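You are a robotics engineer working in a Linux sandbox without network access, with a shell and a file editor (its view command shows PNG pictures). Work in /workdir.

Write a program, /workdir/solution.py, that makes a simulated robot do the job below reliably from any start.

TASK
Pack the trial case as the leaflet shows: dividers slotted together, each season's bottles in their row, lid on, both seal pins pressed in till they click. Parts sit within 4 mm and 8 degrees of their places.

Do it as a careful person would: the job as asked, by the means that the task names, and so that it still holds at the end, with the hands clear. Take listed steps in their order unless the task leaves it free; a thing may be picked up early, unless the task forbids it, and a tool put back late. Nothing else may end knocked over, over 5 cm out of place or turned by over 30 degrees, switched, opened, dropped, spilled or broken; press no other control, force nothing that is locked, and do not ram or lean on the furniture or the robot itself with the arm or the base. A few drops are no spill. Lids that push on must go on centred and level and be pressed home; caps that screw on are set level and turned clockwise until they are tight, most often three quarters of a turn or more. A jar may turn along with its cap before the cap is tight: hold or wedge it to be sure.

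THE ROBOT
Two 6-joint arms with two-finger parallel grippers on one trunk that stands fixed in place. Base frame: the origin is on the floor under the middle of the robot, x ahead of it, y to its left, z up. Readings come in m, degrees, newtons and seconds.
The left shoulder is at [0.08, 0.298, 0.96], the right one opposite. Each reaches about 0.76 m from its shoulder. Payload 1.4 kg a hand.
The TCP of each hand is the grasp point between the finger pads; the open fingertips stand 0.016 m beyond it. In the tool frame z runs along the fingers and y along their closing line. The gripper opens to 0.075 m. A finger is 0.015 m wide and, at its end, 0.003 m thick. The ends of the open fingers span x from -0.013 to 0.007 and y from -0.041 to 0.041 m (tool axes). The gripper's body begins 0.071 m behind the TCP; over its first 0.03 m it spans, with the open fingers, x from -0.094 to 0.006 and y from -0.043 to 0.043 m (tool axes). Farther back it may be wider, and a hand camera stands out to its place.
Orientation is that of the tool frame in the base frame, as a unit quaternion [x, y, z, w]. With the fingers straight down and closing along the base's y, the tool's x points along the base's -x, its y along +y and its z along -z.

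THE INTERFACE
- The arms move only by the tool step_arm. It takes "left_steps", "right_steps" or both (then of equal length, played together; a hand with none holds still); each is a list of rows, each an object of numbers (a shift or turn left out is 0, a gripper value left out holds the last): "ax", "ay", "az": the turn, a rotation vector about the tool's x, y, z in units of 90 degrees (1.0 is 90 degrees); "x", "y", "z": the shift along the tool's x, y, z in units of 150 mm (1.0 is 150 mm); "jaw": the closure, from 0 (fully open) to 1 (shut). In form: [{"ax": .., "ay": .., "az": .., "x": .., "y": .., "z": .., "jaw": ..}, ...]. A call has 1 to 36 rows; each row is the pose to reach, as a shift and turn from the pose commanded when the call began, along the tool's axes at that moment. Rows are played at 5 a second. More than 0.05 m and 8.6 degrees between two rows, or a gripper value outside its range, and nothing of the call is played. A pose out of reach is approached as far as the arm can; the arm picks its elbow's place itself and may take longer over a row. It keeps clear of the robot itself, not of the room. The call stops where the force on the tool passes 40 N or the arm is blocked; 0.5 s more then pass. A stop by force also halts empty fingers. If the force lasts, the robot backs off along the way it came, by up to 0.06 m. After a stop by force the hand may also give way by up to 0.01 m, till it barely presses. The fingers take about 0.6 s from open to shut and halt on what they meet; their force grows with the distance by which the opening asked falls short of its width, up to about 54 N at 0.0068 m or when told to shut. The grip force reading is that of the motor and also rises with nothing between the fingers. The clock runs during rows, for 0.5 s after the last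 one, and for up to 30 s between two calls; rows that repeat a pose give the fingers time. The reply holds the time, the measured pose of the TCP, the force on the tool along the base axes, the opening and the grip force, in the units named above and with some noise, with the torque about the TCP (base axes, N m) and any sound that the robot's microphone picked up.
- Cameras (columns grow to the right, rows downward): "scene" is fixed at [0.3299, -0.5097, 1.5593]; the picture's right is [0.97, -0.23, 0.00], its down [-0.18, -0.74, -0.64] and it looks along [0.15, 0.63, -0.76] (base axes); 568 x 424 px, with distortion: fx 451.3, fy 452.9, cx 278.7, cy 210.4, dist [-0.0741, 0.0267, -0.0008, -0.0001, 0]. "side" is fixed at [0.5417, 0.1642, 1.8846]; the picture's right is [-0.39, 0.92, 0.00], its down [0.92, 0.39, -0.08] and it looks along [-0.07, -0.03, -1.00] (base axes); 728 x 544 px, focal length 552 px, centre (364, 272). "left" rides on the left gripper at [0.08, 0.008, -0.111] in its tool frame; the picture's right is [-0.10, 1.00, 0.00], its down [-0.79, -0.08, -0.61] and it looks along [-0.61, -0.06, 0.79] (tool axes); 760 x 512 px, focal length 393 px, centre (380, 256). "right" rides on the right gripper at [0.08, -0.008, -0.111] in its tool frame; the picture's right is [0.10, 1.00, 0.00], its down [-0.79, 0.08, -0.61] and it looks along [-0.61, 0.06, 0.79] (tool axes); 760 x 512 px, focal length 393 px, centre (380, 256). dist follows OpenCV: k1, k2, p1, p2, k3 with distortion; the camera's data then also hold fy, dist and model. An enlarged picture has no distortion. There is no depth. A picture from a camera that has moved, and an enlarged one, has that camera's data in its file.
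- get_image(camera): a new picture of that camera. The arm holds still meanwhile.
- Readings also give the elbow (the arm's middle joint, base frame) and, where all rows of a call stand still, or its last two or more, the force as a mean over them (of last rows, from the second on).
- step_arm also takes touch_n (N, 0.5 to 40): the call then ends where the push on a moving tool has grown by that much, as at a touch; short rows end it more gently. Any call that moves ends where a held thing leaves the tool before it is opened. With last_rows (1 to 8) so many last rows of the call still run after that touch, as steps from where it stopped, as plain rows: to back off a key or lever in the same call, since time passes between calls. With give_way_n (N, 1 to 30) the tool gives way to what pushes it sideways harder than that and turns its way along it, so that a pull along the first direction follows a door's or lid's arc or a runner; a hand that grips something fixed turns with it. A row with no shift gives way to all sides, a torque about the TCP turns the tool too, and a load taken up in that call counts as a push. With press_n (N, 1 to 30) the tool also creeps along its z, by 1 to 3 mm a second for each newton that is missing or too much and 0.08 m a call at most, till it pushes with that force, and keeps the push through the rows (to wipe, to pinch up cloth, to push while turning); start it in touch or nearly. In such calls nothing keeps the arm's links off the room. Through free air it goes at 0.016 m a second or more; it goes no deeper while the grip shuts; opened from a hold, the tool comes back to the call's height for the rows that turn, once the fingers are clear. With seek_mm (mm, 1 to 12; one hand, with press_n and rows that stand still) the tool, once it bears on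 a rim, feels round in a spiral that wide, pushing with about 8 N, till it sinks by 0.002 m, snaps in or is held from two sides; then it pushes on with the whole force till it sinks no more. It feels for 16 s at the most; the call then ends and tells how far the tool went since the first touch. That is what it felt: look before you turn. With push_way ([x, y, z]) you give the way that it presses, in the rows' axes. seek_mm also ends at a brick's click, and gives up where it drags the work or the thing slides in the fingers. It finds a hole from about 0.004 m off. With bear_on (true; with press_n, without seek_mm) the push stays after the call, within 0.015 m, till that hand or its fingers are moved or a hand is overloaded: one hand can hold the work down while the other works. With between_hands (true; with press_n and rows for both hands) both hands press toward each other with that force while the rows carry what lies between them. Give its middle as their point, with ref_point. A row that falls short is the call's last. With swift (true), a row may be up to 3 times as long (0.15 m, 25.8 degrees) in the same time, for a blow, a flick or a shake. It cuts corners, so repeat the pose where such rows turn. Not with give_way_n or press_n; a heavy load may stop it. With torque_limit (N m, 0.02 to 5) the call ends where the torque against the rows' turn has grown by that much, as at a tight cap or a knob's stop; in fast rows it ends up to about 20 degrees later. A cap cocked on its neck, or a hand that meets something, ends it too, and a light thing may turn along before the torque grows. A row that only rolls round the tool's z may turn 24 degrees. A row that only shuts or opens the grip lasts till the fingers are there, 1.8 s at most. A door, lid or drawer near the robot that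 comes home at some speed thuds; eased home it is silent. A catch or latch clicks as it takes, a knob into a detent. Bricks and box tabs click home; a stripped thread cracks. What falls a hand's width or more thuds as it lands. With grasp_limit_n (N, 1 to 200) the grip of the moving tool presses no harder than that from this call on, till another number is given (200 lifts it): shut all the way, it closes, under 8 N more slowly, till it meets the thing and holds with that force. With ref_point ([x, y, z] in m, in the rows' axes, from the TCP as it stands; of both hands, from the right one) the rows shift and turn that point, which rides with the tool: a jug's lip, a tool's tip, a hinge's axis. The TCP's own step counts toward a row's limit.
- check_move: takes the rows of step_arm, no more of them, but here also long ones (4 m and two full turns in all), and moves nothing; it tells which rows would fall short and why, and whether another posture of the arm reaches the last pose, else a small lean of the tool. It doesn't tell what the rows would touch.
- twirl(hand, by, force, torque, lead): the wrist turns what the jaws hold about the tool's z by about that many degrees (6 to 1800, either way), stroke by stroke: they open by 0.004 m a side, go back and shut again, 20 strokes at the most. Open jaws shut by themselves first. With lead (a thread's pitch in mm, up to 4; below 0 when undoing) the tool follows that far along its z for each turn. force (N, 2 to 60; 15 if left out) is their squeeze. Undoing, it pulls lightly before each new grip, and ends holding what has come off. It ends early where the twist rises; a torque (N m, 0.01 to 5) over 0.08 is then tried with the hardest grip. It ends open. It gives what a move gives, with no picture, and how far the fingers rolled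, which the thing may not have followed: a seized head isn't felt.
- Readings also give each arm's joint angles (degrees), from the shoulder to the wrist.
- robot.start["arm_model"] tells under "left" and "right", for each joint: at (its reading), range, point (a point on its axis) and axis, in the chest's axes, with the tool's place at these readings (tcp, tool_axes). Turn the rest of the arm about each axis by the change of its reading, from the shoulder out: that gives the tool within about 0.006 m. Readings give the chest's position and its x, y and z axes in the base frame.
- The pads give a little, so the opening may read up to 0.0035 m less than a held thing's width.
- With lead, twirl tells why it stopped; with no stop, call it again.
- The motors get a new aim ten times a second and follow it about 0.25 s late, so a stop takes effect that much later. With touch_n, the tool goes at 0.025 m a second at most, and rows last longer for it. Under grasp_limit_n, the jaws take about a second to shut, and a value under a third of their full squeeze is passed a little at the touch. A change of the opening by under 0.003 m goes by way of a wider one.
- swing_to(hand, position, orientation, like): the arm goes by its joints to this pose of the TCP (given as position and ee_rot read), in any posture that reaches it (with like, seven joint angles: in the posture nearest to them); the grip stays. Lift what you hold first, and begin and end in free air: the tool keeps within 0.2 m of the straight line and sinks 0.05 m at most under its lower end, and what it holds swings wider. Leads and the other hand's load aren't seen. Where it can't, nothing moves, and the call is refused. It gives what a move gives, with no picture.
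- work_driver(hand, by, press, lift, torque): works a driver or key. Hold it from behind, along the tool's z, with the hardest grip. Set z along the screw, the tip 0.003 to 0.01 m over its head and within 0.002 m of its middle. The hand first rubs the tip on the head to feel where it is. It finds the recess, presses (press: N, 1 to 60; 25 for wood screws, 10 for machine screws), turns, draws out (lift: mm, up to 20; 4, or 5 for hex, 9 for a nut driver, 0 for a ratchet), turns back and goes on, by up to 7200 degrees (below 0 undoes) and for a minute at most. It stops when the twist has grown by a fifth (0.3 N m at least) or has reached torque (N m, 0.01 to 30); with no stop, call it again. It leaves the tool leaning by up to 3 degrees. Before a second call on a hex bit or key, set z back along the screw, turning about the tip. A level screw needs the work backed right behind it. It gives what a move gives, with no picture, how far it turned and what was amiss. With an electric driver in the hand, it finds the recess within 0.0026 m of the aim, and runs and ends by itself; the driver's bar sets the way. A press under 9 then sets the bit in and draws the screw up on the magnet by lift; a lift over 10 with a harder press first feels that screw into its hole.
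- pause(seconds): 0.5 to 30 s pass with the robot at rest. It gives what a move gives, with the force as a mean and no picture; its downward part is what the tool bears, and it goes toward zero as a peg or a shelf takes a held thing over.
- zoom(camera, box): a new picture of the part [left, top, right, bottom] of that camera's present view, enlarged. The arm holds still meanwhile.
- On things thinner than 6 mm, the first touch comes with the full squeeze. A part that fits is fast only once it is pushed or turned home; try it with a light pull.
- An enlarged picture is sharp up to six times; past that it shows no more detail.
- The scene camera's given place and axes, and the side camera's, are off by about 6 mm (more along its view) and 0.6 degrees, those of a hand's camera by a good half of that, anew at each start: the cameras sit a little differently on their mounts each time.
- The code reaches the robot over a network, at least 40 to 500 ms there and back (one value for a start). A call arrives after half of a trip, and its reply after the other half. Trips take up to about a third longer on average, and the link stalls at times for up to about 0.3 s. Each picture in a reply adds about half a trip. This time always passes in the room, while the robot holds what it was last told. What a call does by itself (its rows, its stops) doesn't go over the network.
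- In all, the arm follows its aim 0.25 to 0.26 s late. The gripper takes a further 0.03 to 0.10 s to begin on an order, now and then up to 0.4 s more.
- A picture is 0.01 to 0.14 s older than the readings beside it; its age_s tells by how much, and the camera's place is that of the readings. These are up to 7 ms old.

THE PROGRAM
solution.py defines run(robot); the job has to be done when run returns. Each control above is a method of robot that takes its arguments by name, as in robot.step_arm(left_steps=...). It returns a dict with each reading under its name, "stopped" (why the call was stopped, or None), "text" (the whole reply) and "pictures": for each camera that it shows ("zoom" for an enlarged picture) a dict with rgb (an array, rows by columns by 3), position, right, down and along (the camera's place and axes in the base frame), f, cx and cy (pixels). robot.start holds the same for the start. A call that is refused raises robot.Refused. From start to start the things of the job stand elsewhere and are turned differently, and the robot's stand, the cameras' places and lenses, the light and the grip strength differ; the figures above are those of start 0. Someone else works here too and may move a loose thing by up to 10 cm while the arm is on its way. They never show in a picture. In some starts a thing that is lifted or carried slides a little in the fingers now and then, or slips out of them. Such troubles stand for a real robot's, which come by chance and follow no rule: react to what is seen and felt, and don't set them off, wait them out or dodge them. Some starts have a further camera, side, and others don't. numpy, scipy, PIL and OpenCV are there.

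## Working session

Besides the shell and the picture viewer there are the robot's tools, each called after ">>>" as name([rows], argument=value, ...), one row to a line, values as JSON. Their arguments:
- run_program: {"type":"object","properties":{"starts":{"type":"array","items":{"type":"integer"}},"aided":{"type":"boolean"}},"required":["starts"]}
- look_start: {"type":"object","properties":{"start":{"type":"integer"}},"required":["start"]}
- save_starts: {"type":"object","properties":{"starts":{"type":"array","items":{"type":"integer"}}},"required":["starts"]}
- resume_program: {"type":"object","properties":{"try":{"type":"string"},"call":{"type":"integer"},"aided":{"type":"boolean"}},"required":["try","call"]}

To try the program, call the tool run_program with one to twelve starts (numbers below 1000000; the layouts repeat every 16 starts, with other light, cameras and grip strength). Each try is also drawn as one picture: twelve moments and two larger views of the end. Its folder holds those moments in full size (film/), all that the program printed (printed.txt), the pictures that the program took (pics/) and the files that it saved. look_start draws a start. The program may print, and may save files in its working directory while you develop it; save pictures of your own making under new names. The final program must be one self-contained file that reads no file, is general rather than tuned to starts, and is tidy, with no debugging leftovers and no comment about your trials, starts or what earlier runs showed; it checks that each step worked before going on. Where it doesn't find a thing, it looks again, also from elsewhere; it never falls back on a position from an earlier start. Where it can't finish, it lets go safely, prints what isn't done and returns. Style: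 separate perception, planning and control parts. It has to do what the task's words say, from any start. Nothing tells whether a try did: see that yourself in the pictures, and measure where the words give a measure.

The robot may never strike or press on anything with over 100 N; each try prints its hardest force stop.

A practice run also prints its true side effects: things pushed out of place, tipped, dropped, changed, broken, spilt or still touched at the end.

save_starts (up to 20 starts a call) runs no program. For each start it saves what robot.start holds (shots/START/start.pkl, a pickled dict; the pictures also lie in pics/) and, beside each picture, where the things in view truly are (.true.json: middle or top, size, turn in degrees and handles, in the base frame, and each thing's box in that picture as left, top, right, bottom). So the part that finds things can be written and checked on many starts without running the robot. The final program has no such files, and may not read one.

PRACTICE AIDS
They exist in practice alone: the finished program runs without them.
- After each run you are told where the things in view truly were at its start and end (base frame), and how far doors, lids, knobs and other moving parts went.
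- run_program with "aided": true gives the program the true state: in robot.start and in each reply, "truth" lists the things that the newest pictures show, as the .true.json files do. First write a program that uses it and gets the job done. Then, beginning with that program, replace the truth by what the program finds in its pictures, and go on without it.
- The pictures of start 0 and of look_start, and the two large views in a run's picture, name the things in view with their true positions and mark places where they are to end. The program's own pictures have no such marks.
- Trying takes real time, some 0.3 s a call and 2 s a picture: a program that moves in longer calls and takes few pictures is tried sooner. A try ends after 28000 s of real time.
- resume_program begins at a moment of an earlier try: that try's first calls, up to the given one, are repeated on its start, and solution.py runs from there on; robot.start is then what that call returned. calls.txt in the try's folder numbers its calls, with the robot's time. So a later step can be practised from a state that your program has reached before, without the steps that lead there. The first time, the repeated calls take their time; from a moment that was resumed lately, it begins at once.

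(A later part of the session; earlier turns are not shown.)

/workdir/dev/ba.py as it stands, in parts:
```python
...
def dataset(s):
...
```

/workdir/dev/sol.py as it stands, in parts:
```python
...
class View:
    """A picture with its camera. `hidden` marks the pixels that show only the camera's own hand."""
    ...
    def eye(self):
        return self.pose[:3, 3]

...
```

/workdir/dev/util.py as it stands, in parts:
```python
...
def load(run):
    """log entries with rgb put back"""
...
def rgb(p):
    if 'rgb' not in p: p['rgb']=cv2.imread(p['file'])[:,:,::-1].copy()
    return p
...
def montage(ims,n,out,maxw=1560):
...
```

```bash
cd /workdir && cat src/f_kinematics.py src/g_planning.py src/h_control.py src/j_job.py
```

```text
# ======================================================================================
# Planning: the arms' reach and errors
# ======================================================================================


class Linkage:
    """An arm's joints: a swivel, three parallel hinges, a side hinge and a roll."""

    JOINTS = [0, 1, 3, 4, 5, 6]

    def __init__(self, start, side):
        model = start["arm_model"][side]
        chest = pose(start["chest position"], np.array(start["chest axes"]).T)
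        self.angles = np.array(model["at"])[self.JOINTS] * DEG
        self.limits = np.array(model["range"])[self.JOINTS] * DEG
        self.points = carry(chest, model["point"])[self.JOINTS]
        self.axes = unit(np.array(model["axis"])[self.JOINTS] @ chest[:3, :3].T)
        self.tool = chest @ pose(model["tcp"], rot(rotvec(np.array(model["tool_axes"]).T)))
        self.foot, shoulder, elbow, wrist, side_hinge, roll = self.points
        crossing = roll + self.axes[5] * (self.axes[5] @ (side_hinge - roll))
        self.shoulder = np.array([norm((shoulder - self.foot)[:2]), shoulder[2]])
        self.lengths = norm(elbow - shoulder), norm(wrist - elbow), norm(crossing - wrist)
        self.crossing = carry(inverse(self.tool), crossing)
        angles, _, axes, _ = self.posture(self.tool)
        self.signs = np.sign(np.sum(axes * self.axes, -1))
        self.zeros = self.angles - self.signs * angles

    def posture(self, tools):
        """Geometric joint angles, joint places and axes for tool frames, and the length the arm has to spare."""
        upper, fore, hand = self.lengths
        fingers, closing = tools[..., :3, 2], tools[..., :3, 1]
        crossing = tools[..., :3, :3] @ self.crossing + tools[..., :3, 3]
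        out = unit((crossing - self.foot) * [1, 1, 0])
        hinge = np.cross(EZ, out)
        side = unit(np.cross(hinge, fingers))
        link = np.cross(side, hinge)
        wrist = crossing - hand * link
        shoulder = self.foot * [1, 1, 0] + self.shoulder[0] * out + self.shoulder[1] * EZ
        span = norm(wrist - shoulder)
        bend = np.arccos(np.clip((span ** 2 - upper ** 2 - fore ** 2) / (2 * upper * fore), -1, 1))

        def angle(v, a, b):
            return np.arctan2(np.sum(v * b, -1), np.sum(v * a, -1))

        lift = angle(wrist - shoulder, EZ, out) - np.arctan2(fore * np.sin(bend), upper + fore * np.cos(bend))
        elbow = shoulder + upper * (np.sin(lift)[..., None] * out + np.cos(lift)[..., None] * EZ)
        angles = [angle(out, EX, EY), lift, bend, wrap(angle(link, EZ, out) - lift - bend),
                  angle(fingers, link, -hinge), angle(closing, np.cross(fingers, side), -side)]
        places = [np.broadcast_to(self.foot, wrist.shape), shoulder, elbow, wrist, crossing, crossing]
        axes = [np.broadcast_to(EZ, wrist.shape), hinge, hinge, hinge, side, fingers]
        return np.stack(angles, -1), np.stack(places, -2), np.stack(axes, -2), upper + fore - span

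    def joints(self, tools):
        return self.zeros + self.signs * self.posture(tools)[0]

    def tools(self, joints):
        frames = np.eye(4)
        for point, axis, turn in zip(self.points, self.axes, (joints - self.angles).T):
            frames = frames @ pose(point, rot(np.multiply.outer(turn, axis))) @ pose(-point)
        return frames @ self.tool

    def ease(self, tools):
        """How far inside its reach the arm is: 0 at a joint's end, fully stretched or folded up, 1 well within."""
        angles, _, _, spare = self.posture(tools)
        angles = self.zeros + self.signs * angles
        room = np.minimum(angles - self.limits[:, 0], self.limits[:, 1] - angles).min(-1)
        camera_room = norm((tools[..., :3, :3] @ CAMERA + tools[..., :3, 3] - self.foot)[..., :2]) - 0.09
        return np.min([room / (20 * DEG), spare / 0.05, camera_room / 0.05], axis=0)

    def within_reach(self, tools):
        """The tool frames, drawn toward the arm's foot and off the joints' ends where they would be out of reach."""
        for _ in range(4):
            _, places, _, spare = self.posture(tools)
            out = unit((places[..., 4, :] - self.foot) * [1, 1, 0])
            tools = shifted(tools, np.minimum(spare - 4 * MM, 0)[..., None] * out)
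        return self.tools(np.clip(self.joints(tools), self.limits[:, 0] + DEG, self.limits[:, 1] - DEG))

    def balls(self, tools):
        """Middles and radii of balls that cover the wrist, its motor and the arm."""
        _, places, axes, _ = self.posture(tools)
        _, shoulder, elbow, wrist, crossing, _ = np.moveaxis(places, -2, 0)
        middles = [crossing - 0.055 * axes[..., 4, :], (shoulder + elbow) / 2]
        middles += [wrist + share * (elbow - wrist) for share in np.linspace(0, 1, 5)]
        return np.stack(middles, -2), np.full(len(middles), 0.045)

    def error_slopes(self, tools):
        """The twist of the tool for each joint's offset, and for the sag of shoulder and elbow under gravity."""
        _, places, axes, _ = self.posture(tools)
        slopes = np.concatenate([np.cross(axes, tools[..., None, :3, 3] - places), axes], -1)
        levers = norm((places[..., 4:5, :] - places[..., 1:3, :])[..., :2]) / 0.4
        return np.swapaxes(np.concatenate([slopes, slopes[..., 1:3, :] * levers[..., None]], -2), -1, -2)


class Calibration:
    """Where the tool truly is for a reading, as learned from pictures of the case.

    A Kalman filter over the joints' offsets, the sag, the shift of the stand and of the tool, and a smooth remainder.
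    """

    JOINTS = np.array([1, 1, 1, 3, 2, 4, 0.5, 0.5]) * DEG
    TOOL = spread(1, 0.3)
    REMAINDER = spread(0.5, 0.15)
    NOISE = spread(0.35, 0.12)
    WAVES = 16

    def __init__(self, linkage, stand_doubt):
        self.linkage = linkage
        self.stand = spread((stand_doubt, stand_doubt, 4), (0.1, 0.1, 0.7))
        random = np.random.default_rng(1)
        self.waves = 2 * random.normal(size=(6, self.WAVES)), random.uniform(0, 2 * np.pi, self.WAVES)
        self.mean = np.zeros(self.slopes(linkage.tool).shape[1])
        self.covariance = np.eye(len(self.mean))

    def slopes(self, readings):
        axes = readings[..., :3, :3]
        tool = np.concatenate([axes @ self.TOOL[:3], axes @ self.TOOL[3:]], -2)
        waves = np.cos(self.linkage.joints(readings) @ self.waves[0] + self.waves[1]) * np.sqrt(2 / self.WAVES)
        remainder = (self.REMAINDER[..., None] * waves[..., None, None, :]).reshape(tool.shape[:-1] + (-1,))
        return np.concatenate([np.broadcast_to(self.stand, tool.shape), self.linkage.error_slopes(readings) * self.JOINTS,
                               tool, remainder], -1)

    def true(self, readings):
        return nudged(readings, self.slopes(readings) @ self.mean)

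    def aim(self, tools):
        """The readings at which the tool truly has these frames."""
        readings = tools
        for _ in range(3):
            readings = nudged(tools, -self.slopes(readings) @ self.mean)
        return readings

    def doubt(self, readings):
        slopes = self.slopes(readings)
        return np.linalg.cholesky(slopes @ self.covariance @ np.swapaxes(slopes, -1, -2) + self.NOISE ** 2)

    def learn(self, reading, twist, covariance):
        """Takes in a fit that began with doubt(reading) and ended with this twist and covariance."""
        doubt = self.doubt(reading)
        gain = self.covariance @ self.slopes(reading).T @ inverse(doubt @ doubt.T)
        self.mean = self.mean + gain @ twist
        self.covariance = self.covariance - gain @ (doubt @ doubt.T - covariance) @ gain.T

    def take_stand_shift(self):
        """Gives the level shift that all readings share, and leaves it out from now on."""
        shift = self.stand[:3, :2] @ self.mean[:2]
        self.mean[:2] = 0
        return shift
# ======================================================================================
# Planning: clearance, routes, viewpoints and grips
# ======================================================================================


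class Planner:
    """Chooses poses and ways for the arms among the parts, which it shares with the job."""

    def __init__(self, arms, parts):
        self.arms = arms
        self.parts = parts

    def other(self, arm):
        return next(other for other in self.arms if other is not arm)

    def blocks(self, *ignored):
        return [CHEST] + [block for part in self.parts if part not in ignored for block in part.blocks]

    @staticmethod
    def balls(arm, tools, opening):
        hand, hand_radii = hand_balls(arm.side, opening)
        links, link_radii = arm.linkage.balls(tools)
        return np.concatenate([carry(tools, hand), links], -2), np.r_[hand_radii, link_radii]

    def gap(self, middles, radii, *ignored):
        """For each row of balls, the least distance to the bench and all that stands on it (0.05 m at most)."""
        least = np.minimum((middles[..., 2] - radii).min(-1) - BENCH + 2 * MM, 0.05)
        low = middles[..., 2] - radii < BENCH + 0.13
        rows, low_radii = np.nonzero(low)[0], np.broadcast_to(radii, low.shape)[low]
        for block in self.blocks(*ignored):
            if block.half.max() > 0.15:
                least = np.minimum(least, (block.distance(middles) - radii).min(-1))
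            else:
                np.minimum.at(least, rows, block.distance(middles[low]) - low_radii)
        return least

    def clearance(self, arm, tools, opening, *ignored):
        return self.gap(*self.balls(arm, tools, opening), arm.load, *ignored)

    def apart(self, arm, tools, other_tool):
        """How far the arm, at each of these tool frames, keeps from the other arm."""
        middles, radii = self.balls(arm, tools, FULL_OPENING)
        others, other_radii = self.balls(self.other(arm), other_tool, FULL_OPENING)
        return np.min([(norm(middles - middle) - radii - radius).min(-1)
                       for middle, radius in zip(others, other_radii)], axis=0)

    def raised(self, arm, tools, extra):
        """The tool frames, lifted till the hand and its load pass over everything on the bench."""
        middles, radii = self.balls(arm, tools, arm.opening)
        lack = BENCH + 0.145 + extra - (middles[..., 2] - radii).min(-1)
        if arm.load:
            lack = np.maximum(lack, BENCH + 0.125 + extra - carry(tools, arm.load_points)[..., 2].min(-1))
        return shifted(tools, np.maximum(lack, 0)[..., None] * EZ)

    def detour(self, arm, goal, radius, extra):
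        """Up, in to a radius about the arm's foot, round by the joints, out again and down."""
        ends = self.raised(arm, np.array([arm.tool, goal]), extra)
        out = (ends[:, :3, 3] - arm.linkage.foot) * [1, 1, 0]
        surplus = np.maximum(norm(out) - max(radius, norm(out).min()), 0)
        joints = arm.linkage.joints(arm.aim(shifted(ends, -surplus[:, None] * unit(out))))
        swing = arm.linkage.tools(np.linspace(*joints, int(np.ptp(joints, axis=0).max() / (3 * DEG)) + 2))
        swing = self.raised(arm, arm.calibration.true(swing), extra)
        return (between(arm.tool, ends[0], 25 * MM) + paced([ends[0], *swing, ends[1]]) + [ends[1]]
                + between(ends[1], goal, 20 * MM))

    def route(self, arm, goal):
        """Tool frames that lead from where the hand is to the goal, clear of all things."""
        def room(way):
            way = arm.calibration.true(arm.aim(np.array(way)))
            gaps = [self.clearance(arm, way, arm.opening), self.apart(arm, way, self.other(arm).tool) - 0.03]
            if arm.load:
                gaps.append(self.gap(carry(way, arm.load_points), 0.0, arm.load))
            gaps = np.min(gaps, axis=0)
            return gaps.min() - min(gaps[0] - 2 * MM, gaps[-1] - 2 * MM, 15 * MM)

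        ways = []
        for radius, extra in ((0.55, 0), (0.42, 0), (0.3, 0.03), (0.55, 0.07)):
            ways.append(self.detour(arm, goal, radius, extra))
            if room(ways[-1]) > 0:
                return ways[-1]
        return max(ways, key=room)

    def viewpoints(self, arm, target, distances, tilts=(0, 10, 20, 30)):
        """Comfortable tool frames from which the hand's camera has the target in clear view."""
        axes = np.array([hand_axes(yaw, tilt) for yaw in range(-135, 136, 15) for tilt in tilts])
        tools = np.concatenate([pose(target - axes @ (CAMERA + distance * GAZE), axes) for distance in distances])
        ahead = tools[:, 0, 3] > CHEST.frame[0, 3] + CHEST.half[0] + 0.04
        tools = tools[ahead & (arm.linkage.ease(arm.calibration.aim(tools)) > 0.4)]
        return tools[self.clearance(arm, tools, FULL_OPENING) > 0.03]

    def calibration_poses(self, arm, case, count):
        """High viewpoints of the case that tell most about the arm's errors, in a handy order."""
        tools = self.viewpoints(arm, carry(case.frame, 0.05 * EZ), (0.25, 0.3, 0.35, 0.42), (0, 12, 24, 36))
        tools = tools[tools[:, 2, 3] > BENCH + 0.16]
        slopes = inverse(spread(1, 0.25)) @ arm.calibration.slopes(tools)
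        covariance, chosen = arm.calibration.covariance, []
        for _ in range(count):
            expected = slopes @ covariance @ np.swapaxes(slopes, 1, 2) + np.eye(6)
            best = np.argmax(np.linalg.slogdet(expected)[1] - 8 * norm(tools[:, :3, 3] - case.frame[:3, 3]))
            covariance = covariance - covariance @ slopes[best].T @ inverse(expected[best]) @ slopes[best] @ covariance
            chosen.append(tools[best])
            slopes[best] = 0
        return sorted(chosen, key=lambda tool: arm.linkage.joints(tool)[5])

    def overview(self, target, distances):
        """The arm and tool frame that look most steeply and squarely at a place on the bench."""
        options = []
        for arm in self.arms:
            for tool in self.viewpoints(arm, target, distances):
                if tool[2, 3] > BENCH + 0.16:
                    options.append((lean_of(tool @ pose(axes=FINGERS_DOWN)) + 0.3 * abs(arm.linkage.joints(tool)[5])
                                    + norm(target - arm.linkage.foot), arm, tool))
        return min(options, key=lambda option: option[0])[1:] if options else (None, None)


def paced(frames, step=42 * MM, turn=7.5 * DEG):
    """The way through the frames, in even strides that are as long as a row may be."""
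    twists = [twist_to(a, b) for a, b in zip(frames, frames[1:])]
    marks = np.cumsum([0] + [max(norm(twist[:3]) / step, norm(twist[3:]) / turn, 1e-6) for twist in twists])
    places = np.interp(np.linspace(0, marks[-1], int(marks[-1]) + 2)[1:], marks, np.arange(len(frames))) - 1e-9
    return [nudged(frames[int(place)], place % 1 * twists[int(place)]) for place in places]
# ======================================================================================
# Control
# ======================================================================================


class Mishap(Exception):
    """A step went wrong; it may be tried again after a new look."""


class Arm:
    """One arm with its gripper and camera. Tool frames are true ones; readings and commands are the motors' own."""

    def __init__(self, robot, side, readings):
        self.robot, self.side, self.readings = robot, side, readings
        self.linkage = Linkage(robot.start, side)
        self.calibration = Calibration(self.linkage, 20)
        self.command = self.reading
        self.mount = inverse(self.reading) @ View(robot.start["pictures"][side]).pose
        self.load = None
        self.hold = np.eye(4)

    def read(self, name):
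        return self.readings[f"{self.side}_{name}"]

    @property
    def reading(self):
        return pose(self.read("position"), Rotation.from_quat(self.read("ee_rot")).as_matrix())

    @property
    def tool(self):
        return self.calibration.true(self.reading)

    @property
    def opening(self):
        return self.read("width")

    @property
    def load_points(self):
        """Points on the held part's bulk, in the tool frame."""
        lattice = np.array(list(itertools.product((-1, 0, 1), (-1, -0.5, 0, 0.5, 1), (-1, 1))))
        return np.vstack([carry(self.hold @ block.frame, lattice * (block.half - 0.2 * block.radius * (EX + EY)))
                          for block in self.load.kind.blocks])

    def aim(self, tools):
        return self.linkage.within_reach(self.calibration.aim(tools))

    def play(self, commands, opening=None, **options):
        """Sends the commanded frames as rows. Gives the last reply; a stop that wasn't asked for is a mishap."""
        for first in range(0, len(commands), 36):
            chunk = np.array(commands[first:first + 36])
            steps = inverse(self.command) @ chunk
            numbers = np.c_[steps[:, :3, 3] / 0.15, rotvec(steps[:, :3, :3]) / (90 * DEG)]
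            rows = [dict(zip(("x", "y", "z", "ax", "ay", "az"), row)) for row in numbers.tolist()]
            if opening is not None:
                rows[0]["jaw"] = float(np.clip(1 - opening / FULL_OPENING, 0, 1))
            reply = self.robot.step_arm(**{f"{self.side}_steps": rows}, **options)
            self.readings.update(reply)
            self.command = self.reading if reply["stopped"] or "press_n" in options else chunk[-1]
            if self.load:
                self.load.frame = self.tool @ self.hold
            if reply["stopped"] and not {"touch_n", "press_n"} & set(options):
                raise Mishap(f"the {self.side} arm stopped: {reply['stopped']}")
        return reply

    def follow(self, tools, opening=None):
        """Moves through free air."""
        aims = [self.command, *self.aim(np.array(tools))]
        self.play([frame for a, b in zip(aims, aims[1:]) for frame in between(a, b, 48 * MM, 8.4 * DEG)] + aims[-1:], opening)
        lag = twist_to(self.reading, self.command)
        if norm(lag[:3]) > 7 * MM or norm(lag[3:]) > 1.5 * DEG:
            self.command = self.reading

    def look(self, box=None):
        """A picture from the hand's camera, or an enlarged part of one."""
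        if box is None:
            view = View(self.robot.get_image(camera=self.side)["pictures"][self.side])
        else:
            view = View(self.robot.zoom(camera=self.side, box=box)["pictures"]["zoom"])
        view.reading, view.opening = self.reading, self.opening
        return self.placed(view)

    def placed(self, view):
        """The hand's view with its true camera pose and with the gripper masked out."""
        view.pose = self.calibration.true(view.reading) @ self.mount
        view.hidden[:] = 0
        for body in gripper_bodies(self.side, view.opening):
            draw_hull(view.hidden, view.pixels(carry(inverse(self.mount), body)), round(view.f / 200))
        return view
# ======================================================================================
# The job
# ======================================================================================


class Job:
    def __init__(self, robot):
        self.robot = robot
        readings = dict(robot.start)
        self.arms = [Arm(robot, side, readings) for side in ("left", "right")]
        self.parts = []
        self.planner = Planner(self.arms, self.parts)
        self.case = None

    def travel(self, arm, goal, opening=None):
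        arm.follow(self.planner.route(arm, goal), opening)

    def park(self, arm):
        """Takes the hand up and out to the robot's side."""
        yaw = 60 * np.sign(arm.linkage.foot[1])
        goal = pose(arm.linkage.foot + rot(yaw * DEG * EZ) @ [0.26, 0, 0.08], hand_axes(yaw, 10))
        if norm(arm.tool[:3, 3] - goal[:3, 3]) > 0.05:
            self.travel(arm, goal)

    def scene_view(self):
        return View(self.robot.get_image(camera="scene")["pictures"]["scene"])

    def find_case(self):
        view = self.scene_view()
        self.case, fit = find_by_outline(CASE, [view], range(-20, 21, 5))
        behind = carry(self.case.frame, [(0.12, -0.3, 0), (0.35, 0.2, 0)])
        leaflet, fit = find_by_outline(LEAFLET, [view], range(-21, 22, 3), behind)
        self.parts += [self.case, leaflet]

    def calibrate(self, arm):
        """Learns the camera's mount and the arm's errors from a round of pictures of the case."""
        views = []
        for tool, opening in zip(self.planner.calibration_poses(arm, self.case, 7), itertools.cycle((75, 6, 40))):
            self.travel(arm, tool, opening * MM)
            views.append(arm.look())
        arm.mount, fit = fit_mount(arm.side, arm.mount, views[:5])
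        for first in range(len(views)):
            arm.calibration = Calibration(arm.linkage, 20)
            waiting = views[first:] + views[:first]
            for view in waiting * 2:
                if view in waiting and self.learn(arm, arm.placed(view), search_edges):
                    waiting.remove(view)
            if len(waiting) < 3:
                return views
        raise Mishap(f"the {arm.side} hand's camera doesn't find the case")

    def learn(self, arm, view, method=fit_edges):
        """Improves the arm's calibration if the view shows the case well."""
        fit = fit_camera(view, self.case, view.pose @ inverse(arm.mount), arm.calibration.doubt(view.reading),
                         self.planner.blocks(self.case), method)
        if fit.matched < 60 or fit.support < 0.62:
            return False
        arm.calibration.learn(view.reading, fit.twist, fit.covariance)
        return True

    def get_ready(self):
        for arm in self.arms:
            self.park(arm)
        self.find_case()
        views = []
        for arm in self.arms:
            views += [(arm, view) for view in self.calibrate(arm)]
            if arm is self.arms[0]:
                shift = arm.calibration.take_stand_shift()
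                for part in self.parts:
                    part.frame = shifted(part.frame, -shift)
            self.park(arm)
        return [arm.placed(view) for arm, view in views]

    def look_around(self):
        """Views that cover the bench."""
        places = carry(self.case.frame, [(x, y, 0) for y in (-0.52, -0.26, 0, 0.3) for x in (-0.12, 0.12)])
        stations = [self.planner.overview(place, (0.38,)) for place in places]
        views = []
        for arm in self.arms:
            for viewer, tool in stations:
                if viewer is arm:
                    self.travel(arm, tool, 6 * MM)
                    views.append(arm.look())
            self.park(arm)
        return views
```

```bash
cd /workdir && for f in dev/build.sh dev/rec.py dev/e4.py dev/ed.py dev/util.py dev/ba.py dev/replay.py dev/fake.py dev/mkdata.py dev/t4.py; do echo "#### $f"; cat $f; done; ls runs dev/data
```

```text
#### dev/build.sh
#!/bin/bash
# usage: build.sh [extra dev file]
cd /workdir
python3 - "$@" <<'P'
import sys,glob
parts=[open(f).read().strip('\n') for f in sorted(glob.glob('src/*.py'))+sys.argv[1:]]
open('solution.py','w').write('\n\n\n'.join(parts)+'\n')
open('dev/sol.py','w').write('\n\n\n'.join(parts[:len(parts)-len(sys.argv[1:])])+'\n')
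P
#### dev/rec.py
import pickle, time, functools, traceback
np.set_printoptions(precision=2,suppress=True,linewidth=220)
U=np.diag(spread(1,1))
TRACE=[]; REC=[None]
def note(*a):
    r=REC[0]; TRACE.append(f"[{len(r.log)-1} {r.clock:.0f}s] "+' '.join(str(round(x,2)) if isinstance(x,float) else str(x) for x in a))
class Rec:
    def __init__(s,robot):
        s._r=robot; s.log=[]; s.start=robot.start; s.Refused=robot.Refused; s.clock=0; s._add('start',{},robot.start); REC[0]=s
    def _add(s,n,k,r):
        d={a:b for a,b in r.items() if a!='pictures'}; s.clock=r.get('clock',s.clock)
        d['pictures']={c:{a:b for a,b in p.items() if a!='rgb'} for c,p in r.get('pictures',{}).items()}
        s.log.append((n,k,d))
    def __getattr__(s,n):
        f=getattr(s._r,n)
        def g(**k):
            r=f(**k); s._add(n,k,r)
            if r.get('stopped'): note('STOP',r['stopped'])
            for a in r:
                if 'sound' in a or 'heard' in a: note('SOUND',r[a])
            return r
        return g
    def save(s):
        pickle.dump(s.log,open('log.pkl','wb')); open('trace.txt','w').write('\n'.join(TRACE)+'\n')
def spy(owner,name,show):
    old=owner[name] if isinstance(owner,dict) else getattr(owner,name)
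    def new(*a,**k):
        r=old(*a,**k); show(r,*a,**k); return r
    owner.__setitem__(name,new) if isinstance(owner,dict) else setattr(owner,name,new)
def fs(f): return f"{f.twist/U} sup {f.support:.2f} n {f.shown}"
spy(globals(),'fit_camera',lambda r,*a,**k:note('cam',fs(r)))
spy(globals(),'fit_mount',lambda r,*a,**k:note('mount',a[0],fs(r[1])))
spy(globals(),'find_by_outline',lambda r,*a,**k:note('outline',a[0].name,r[0].frame[:3,3]/MM,rotvec(r[0].frame[:3,:3])/DEG,fs(r[1])))
def run(robot):
    robot=Rec(robot); t=time.time(); c=time.process_time()
    try: main(robot)
    except Exception: note(traceback.format_exc()); print(traceback.format_exc()[-600:])
    finally: note('real',time.time()-t,'cpu',time.process_time()-c); robot.save()
#### dev/e4.py
def main(robot):
    job=Job(robot); views=job.get_ready(); views+=job.look_around(); job.scene_view()
    return job,views
#### dev/ed.py
def sub(f,a,b):
    f='/workdir/'+f; s=open(f).read(); assert s.count(a)==1,(f,a,s.count(a)); open(f,'w').write(s.replace(a,b))
def cut(f,a,b,new):
    """replace from the start of a up to the start of b (None = end)"""
    f='/workdir/'+f; s=open(f).read(); assert s.count(a)==1,(f,a,s.count(a)); i=s.index(a); j=len(s) if b is None else s.index(b,i+1); open(f,'w').write(s[:i]+new+s[j:])
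#### dev/util.py
import pickle, glob, json, os, cv2, numpy as np
np.set_printoptions(precision=4,suppress=True,linewidth=220)
def load(run):
    """log entries with rgb put back"""
    log=pickle.load(open(f'{run}/log.pkl','rb'))
    fs=sorted(glob.glob(f'{run}/pics/*.png'),key=lambda f:int(os.path.basename(f).split('_')[0]))
    first=[f for f in fs if os.path.basename(f).startswith('000_')]
    rest=[f for f in fs if f not in first]
    need=sum(len(d['pictures']) for n,k,d in log[1:])
    rest=rest[len(rest)-need:]
    for i,(n,k,d) in enumerate(log):
        for c,p in d['pictures'].items():
            p['file']=f'{run}/pics/000_{c}.png' if i==0 else rest.pop(0)
    return log
def rgb(p):
    if 'rgb' not in p: p['rgb']=cv2.imread(p['file'])[:,:,::-1].copy()
    return p
def ray(p,u,v):
    d=p['along']+p['right']*(u-p['cx'])/p['f']+p['down']*(v-p['cy'])/p['f']; return d/np.linalg.norm(d)
def onz(p,u,v,z):
    d=ray(p,u,v); return p['position']+d*(z-p['position'][2])/d[2]
def tri(*obs):
    A=np.zeros((3,3)); b=np.zeros(3)
    for p,u,v in obs:
        d=ray(p,u,v); M=np.eye(3)-np.outer(d,d); A+=M; b+=M@p['position']
    return np.linalg.solve(A,b)
def montage(ims,n,out,maxw=1560):
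    h=max(i.shape[0] for i in ims); w=max(i.shape[1] for i in ims); P=[]
    for i in ims:
        c=np.zeros((h,w,3),np.uint8); c[:i.shape[0],:i.shape[1]]=i; P.append(c)
    while len(P)%n: P.append(np.zeros((h,w,3),np.uint8))
    M=np.vstack([np.hstack(P[k:k+n]) for k in range(0,len(P),n)])
    if M.shape[1]>maxw:
        s=maxw/M.shape[1]; M=cv2.resize(M,None,fx=s,fy=s,interpolation=cv2.INTER_AREA)
    cv2.imwrite(out,M)
def crop(f,box,k,gamma=0.6,grid=20):
    im=cv2.imread(f) if isinstance(f,str) else f
    x0,y0,x1,y1=box
    c=cv2.resize(im[y0:y1,x0:x1],None,fx=k,fy=k,interpolation=cv2.INTER_CUBIC)
    c=(255*(c/255.)**gamma).astype(np.uint8)
    if grid:
        for x in range(-(-x0//grid)*grid,x1,grid):
            cv2.putText(c,str(x),(int((x-x0)*k)-10,10),0,0.3,(0,0,255),1)
            for y in range(-(-y0//grid)*grid,y1,grid):
                cv2.circle(c,(int((x-x0)*k),int((y-y0)*k)),1,(0,0,255),-1)
        for y in range(-(-y0//grid)*grid,y1,grid): cv2.putText(c,str(y),(0,int((y-y0)*k)+3),0,0.3,(0,0,255),1)
    return c
#### dev/ba.py
from util import *
from sol import *
import time
U=np.diag(spread(1,1))
def overlay(view,items,k=1,gamma=0.7,box=None):
    """items: (sight, camera-from-shape frame[, colour])"""
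    im=view.rgb[:,:,::-1]; o=np.zeros(2)
    if box is not None:
        box=[int(max(0,b)) for b in box]; im=im[box[1]:box[3],box[0]:box[2]]; o=np.array(box[:2])
    im=cv2.resize(im,None,fx=k,fy=k,interpolation=cv2.INTER_CUBIC); im=(255*(im/255.)**gamma).astype(np.uint8)
    for s,T,*c in items:
        P,px,n=s.visible(T)
        if not len(P): continue
        off,st=edge_candidates(view,px,n,3); ok=((abs(off)<1.3)&(st>0.15)).any(1)
        for q,g in zip(px,ok):
            q=((q-o+0.5)*k-0.5)*16
            cv2.circle(im,(int(q[0]),int(q[1])),14,(c[0] if c else (0,255,0)) if g else (0,0,255),-1,cv2.LINE_AA,4)
    return im
def draw(view,parts,**kw): return overlay(view,[(Sight(view,p.kind.shape),inverse(view.pose)@p.frame) for p in parts],**kw)
def tool(d,h): return pose(d[h+'_position'],Rotation.from_quat(d[h+'_ee_rot']).as_matrix())
def shot(s): return pickle.load(open(f'/workdir/shots/{s}/start.pkl','rb'))
CASES=[(.53,.2),(.43,.25),(.48,.15),(.48,.15),(.43,.15),(.53,.15),(.53,.1),(.43,.25),(.48,.2),(.53,.15),(.48,.2),(.53,.15),(.48,.15),(.53,.05),(.53,.2),(.53,.15)]
def yaw(T): return np.degrees(np.arctan2(T[1,0],T[0,0]))
SETS=[0,1,18,19,20,5,22,24,9,26,27,28,13,30,31]
def dataset(s):
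    import types
    d=pickle.load(open(f'/workdir/dev/data/{s}.pkl','rb'))
    for p in d['start']['pictures'].values(): rgb(p)
    job=Job(types.SimpleNamespace(start=d['start'])); job.arms[0].readings.update(d['last'])
    for a,(M,m,c) in zip(job.arms,d['arms']): a.mount,a.calibration.mean,a.calibration.covariance=M,m,c; a.command=a.reading
    job.parts+=[Part(CASE,d['parts'][0]),Part(LEAFLET,d['parts'][1])]; job.case=job.parts[0]; views=[]
    for p,h,(r,w) in zip(d['pics'],d['sides'],d['readings']):
        v=View(rgb(p)); v.reading,v.opening=r,w; views.append(job.arms[h=='right'].placed(v))
    return job,views
def truth(s):
    t=json.load(open(glob.glob(f'/workdir/shots/{s%16}/pics/*side*.true.json')[0])); return t if isinstance(t,list) else t['things']
#### dev/replay.py
"""replays a logged try against solution.py (default) or the try's own copy"""
from util import *
import types,sys
class End(BaseException): pass
class Replay:
    class Refused(Exception): pass
    def __init__(s,run,upto=10**9):
        s.log=load(run); s.i=0; s.upto=upto; s.start=s._out(s.log[0][2])
    def _out(s,d): return {**d,'pictures':{c:rgb(dict(p)) for c,p in d['pictures'].items()}}
    def __getattr__(s,n):
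        def g(**k):
            s.i+=1
            if s.i>=len(s.log) or s.i>s.upto or s.log[s.i][0]!=n: raise End(f'call {s.i} {n}')
            return s._out(s.log[s.i][2])
        return g
def module(f='/workdir/solution.py'):
    m=types.ModuleType('m'); sys.modules['m']=m; exec(compile(open(f).read(),f,'exec'),m.__dict__); return m
def survey(m,run):
    """job state and all views of a survey-only try, without its motions"""
    r=Replay(run); rec=m.Rec(r); job=m.Job(rec); job.travel=lambda *a,**k:None
    def skip():
        while r.log[r.i+1][0]=='step_arm': r.i+=1; job.arms[0].readings.update(r.log[r.i][2])
    get=r.get_image
    def g(**k): skip(); return get(**k)
    r.get_image=g
    views=job.get_ready()
    while True:
        skip(); c=r.log[r.i+1][1]['camera']
        if c=='scene': break
        views.append(job.arms[c=='right'].look())
    return job,views,job.scene_view()
#### dev/fake.py
"""dry run: ideal kinematic robot with frozen pictures"""
from ba import *
class Dry:
    class Refused(Exception): pass
    def __init__(s,n): s.start=shot(n); s.T={h:tool(s.start,h) for h in('left','right')}; s.w={h:.075 for h in s.T}; s.rows=0
    def step_arm(s,**k):
        for h in s.T:
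            if h+'_steps' in k:
                last=np.eye(4)
                for r in k[h+'_steps']:
                    D=pose(np.array([r[a] for a in 'xyz'])*.15,rot(np.array([r['a'+a] for a in 'xyz'])*np.pi/2)); t=twist_to(last,D); last=D
                    assert norm(t[:3])<.05 and norm(t[3:])<8.6*DEG; s.rows+=1
                    if 'jaw' in r: s.w[h]=.075*(1-r['jaw'])
                s.T[h]=s.T[h]@D
        o={'stopped':None,'text':''}
        for h in s.T: o.update({h+'_position':s.T[h][:3,3],h+'_ee_rot':Rotation.from_matrix(s.T[h][:3,:3]).as_quat(),h+'_width':s.w[h]})
        return o
    def get_image(s,camera): return s.start
if __name__=='__main__':
    for n in (1,13,0):
        r=Dry(n); job=Job(r); t=time.time()
        for a in job.arms: job.park(a)
        job.find_case()
        for a in job.arms:
            for T in job.planner.calibration_poses(a,job.case,7):
                job.travel(a,T); print(n,a.side,T[:3,3],(a.linkage.joints(T)/DEG).round(),r.rows)
            job.park(a)
        for v in job.look_around(): print(v.eye,v.pose[:3,2])
        print(r.rows,time.time()-t)
#### dev/mkdata.py
from replay import *
import sol
os.makedirs('data',exist_ok=True)
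for run in sorted(glob.glob('../runs/00[89]_*')):
    s=int(run.split('start')[1])
    if s==23: continue
    m=module(); job,views,scene=survey(m,run); log=load(run)
    pics=[p for n,k,d in log[1:] for c,p in d['pictures'].items() if c!='scene']; sides=[c for n,k,d in log[1:] for c in d['pictures'] if c!='scene']
    pickle.dump(dict(start=log[0][2],pics=pics,sides=sides,readings=[(v.reading,v.opening) for v in views],arms=[(a.mount,a.calibration.mean,a.calibration.covariance) for a in job.arms],parts=[p.frame for p in job.parts],scene=log[-1][2]['pictures']['scene'],last=job.arms[0].readings|{'pictures':{}}),open(f'data/{s}.pkl','wb'))
#### dev/t4.py
from ba import *
import sol,sys
np.set_printoptions(precision=2)
old=sol.best_rest; sups=[]
def br(*a):
    r=old(*a); sups.append(r[1].support); return r
sol.best_rest=br
out={}; ims=[]
for s in SETS:
    job,views=dataset(s); off=job.case.frame[:3,3]-[*CASES[s%16],.74]; t=time.time(); sups.clear(); C=job.case.frame
    rack,f=find_by_outline(RACK,views[14:],range(-10,11,5)); lid,g=find_by_outline(LID,views[14:],range(0,180,6)); t1=time.time()-t
    divs=[Part(k,rack.frame@pose((x*MM,0,6*MM))) for x,k in RACK_SLOTS]
    P=find_by_colour({**{(BOTTLE,c):3 for c in SEASONS},(PIN,'orange'):2},views,job.parts+[rack,lid]+divs); t=time.time()-t
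    e=[min(norm((inverse(C)@p.frame)[:2,3]+CASES[s%16]-q['centre'][:2]) for p in P if p.colour==SEASONS[['sp','su','au','wi'].index(q['name'][:2])])/MM for q in truth(s) if 'bottle' in q['name']]
    rel=lambda p:f"{((inverse(C)@p.frame)[:3,3]/MM).round().astype(int)}"
    print(s,len(P),f'err {np.mean(e):.1f} {max(e):.1f} sup',np.sort(sups)[:3],'rack',rel(rack),round(f.support,2),'lid',rel(lid),round(yaw(lid.frame)),round(g.support,2),'pins',[rel(p) for p in P if p.kind is PIN],f'{t1:.0f} {t:.0f}s',flush=True)
    out[s]=[(p.kind.name,p.frame,p.colour) for p in [rack,lid]+divs+P]
    v=best_views(lid,views[14:],1)[0]; c=v.project(lid.frame[:3,3]+[0,0,.03]); ims.append(draw(v,[lid],box=(*(c-150),*(c+150))))
pickle.dump(out,open('data/found.pkl','wb')); montage(ims,5,'../tmp/a.png')
dev/data:
0.pkl
1.pkl
13.pkl
18.pkl
19.pkl
20.pkl
22.pkl
24.pkl
26.pkl
27.pkl
28.pkl
30.pkl
31.pkl
5.pkl
9.pkl
found.pkl

runs:
002_start14
003_start0
005_start0
005_start1
005_start2
006_start2
007_start2
008_start0
008_start1
008_start13
008_start9
009_start18
009_start19
009_start20
009_start22
009_start23
009_start24
009_start26
009_start27
009_start28
009_start30
009_start31
009_start5
```

View /workdir/start0/pics/000_scene.png

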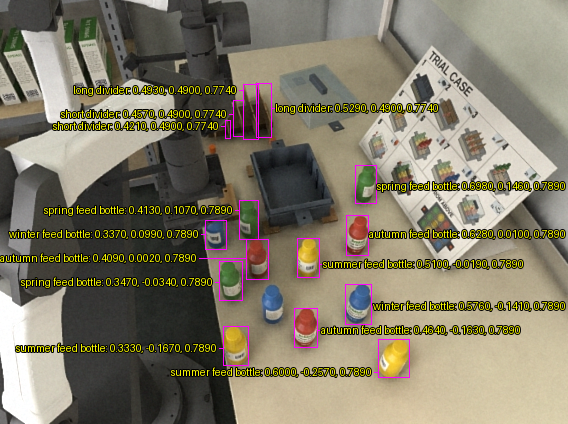

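```bash
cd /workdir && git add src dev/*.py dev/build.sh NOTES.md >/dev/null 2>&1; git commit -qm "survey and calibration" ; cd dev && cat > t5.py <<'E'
from ba import *
ims=[]
for s in (0,19,9):
    job,views=dataset(s)
    d=pickle.load(open(f'data/{s}.pkl','rb'))
    sc=View(rgb(d['scene']))
    print([ (v.eye-job.case.frame[:3,3]).round(2).tolist() for v in views[14:]])
    L=sorted(views[14:],key=lambda v:-v.eye[1])[:2]
    ims+=[v.rgb[:,:,::-1] for v in L]+[sc.rgb[:,:,::-1]]
montage(ims,3,'../tmp/a.png',1800)
E
python3 t5.py
```

```text
[[-0.14, -0.1, 0.23], [-0.26, 0.05, 0.35], [-0.13, 0.08, 0.28], [-0.3, 0.21, 0.32], [-0.13, 0.24, 0.29], [-0.27, -0.52, 0.35], [-0.14, -0.52, 0.28], [-0.29, -0.36, 0.32]]
[[-0.25, 0.08, 0.35], [-0.08, 0.06, 0.32], [-0.25, 0.23, 0.35], [-0.09, 0.25, 0.32], [-0.27, -0.49, 0.35], [-0.14, -0.53, 0.28], [-0.24, -0.34, 0.35], [-0.13, -0.34, 0.28]]
[[-0.24, 0.08, 0.35], [-0.13, 0.08, 0.28], [-0.25, 0.24, 0.35], [-0.13, 0.25, 0.28], [-0.27, -0.49, 0.35], [-0.14, -0.53, 0.28], [-0.29, -0.37, 0.32], [-0.13, -0.34, 0.28]]bash: git: command not found
```

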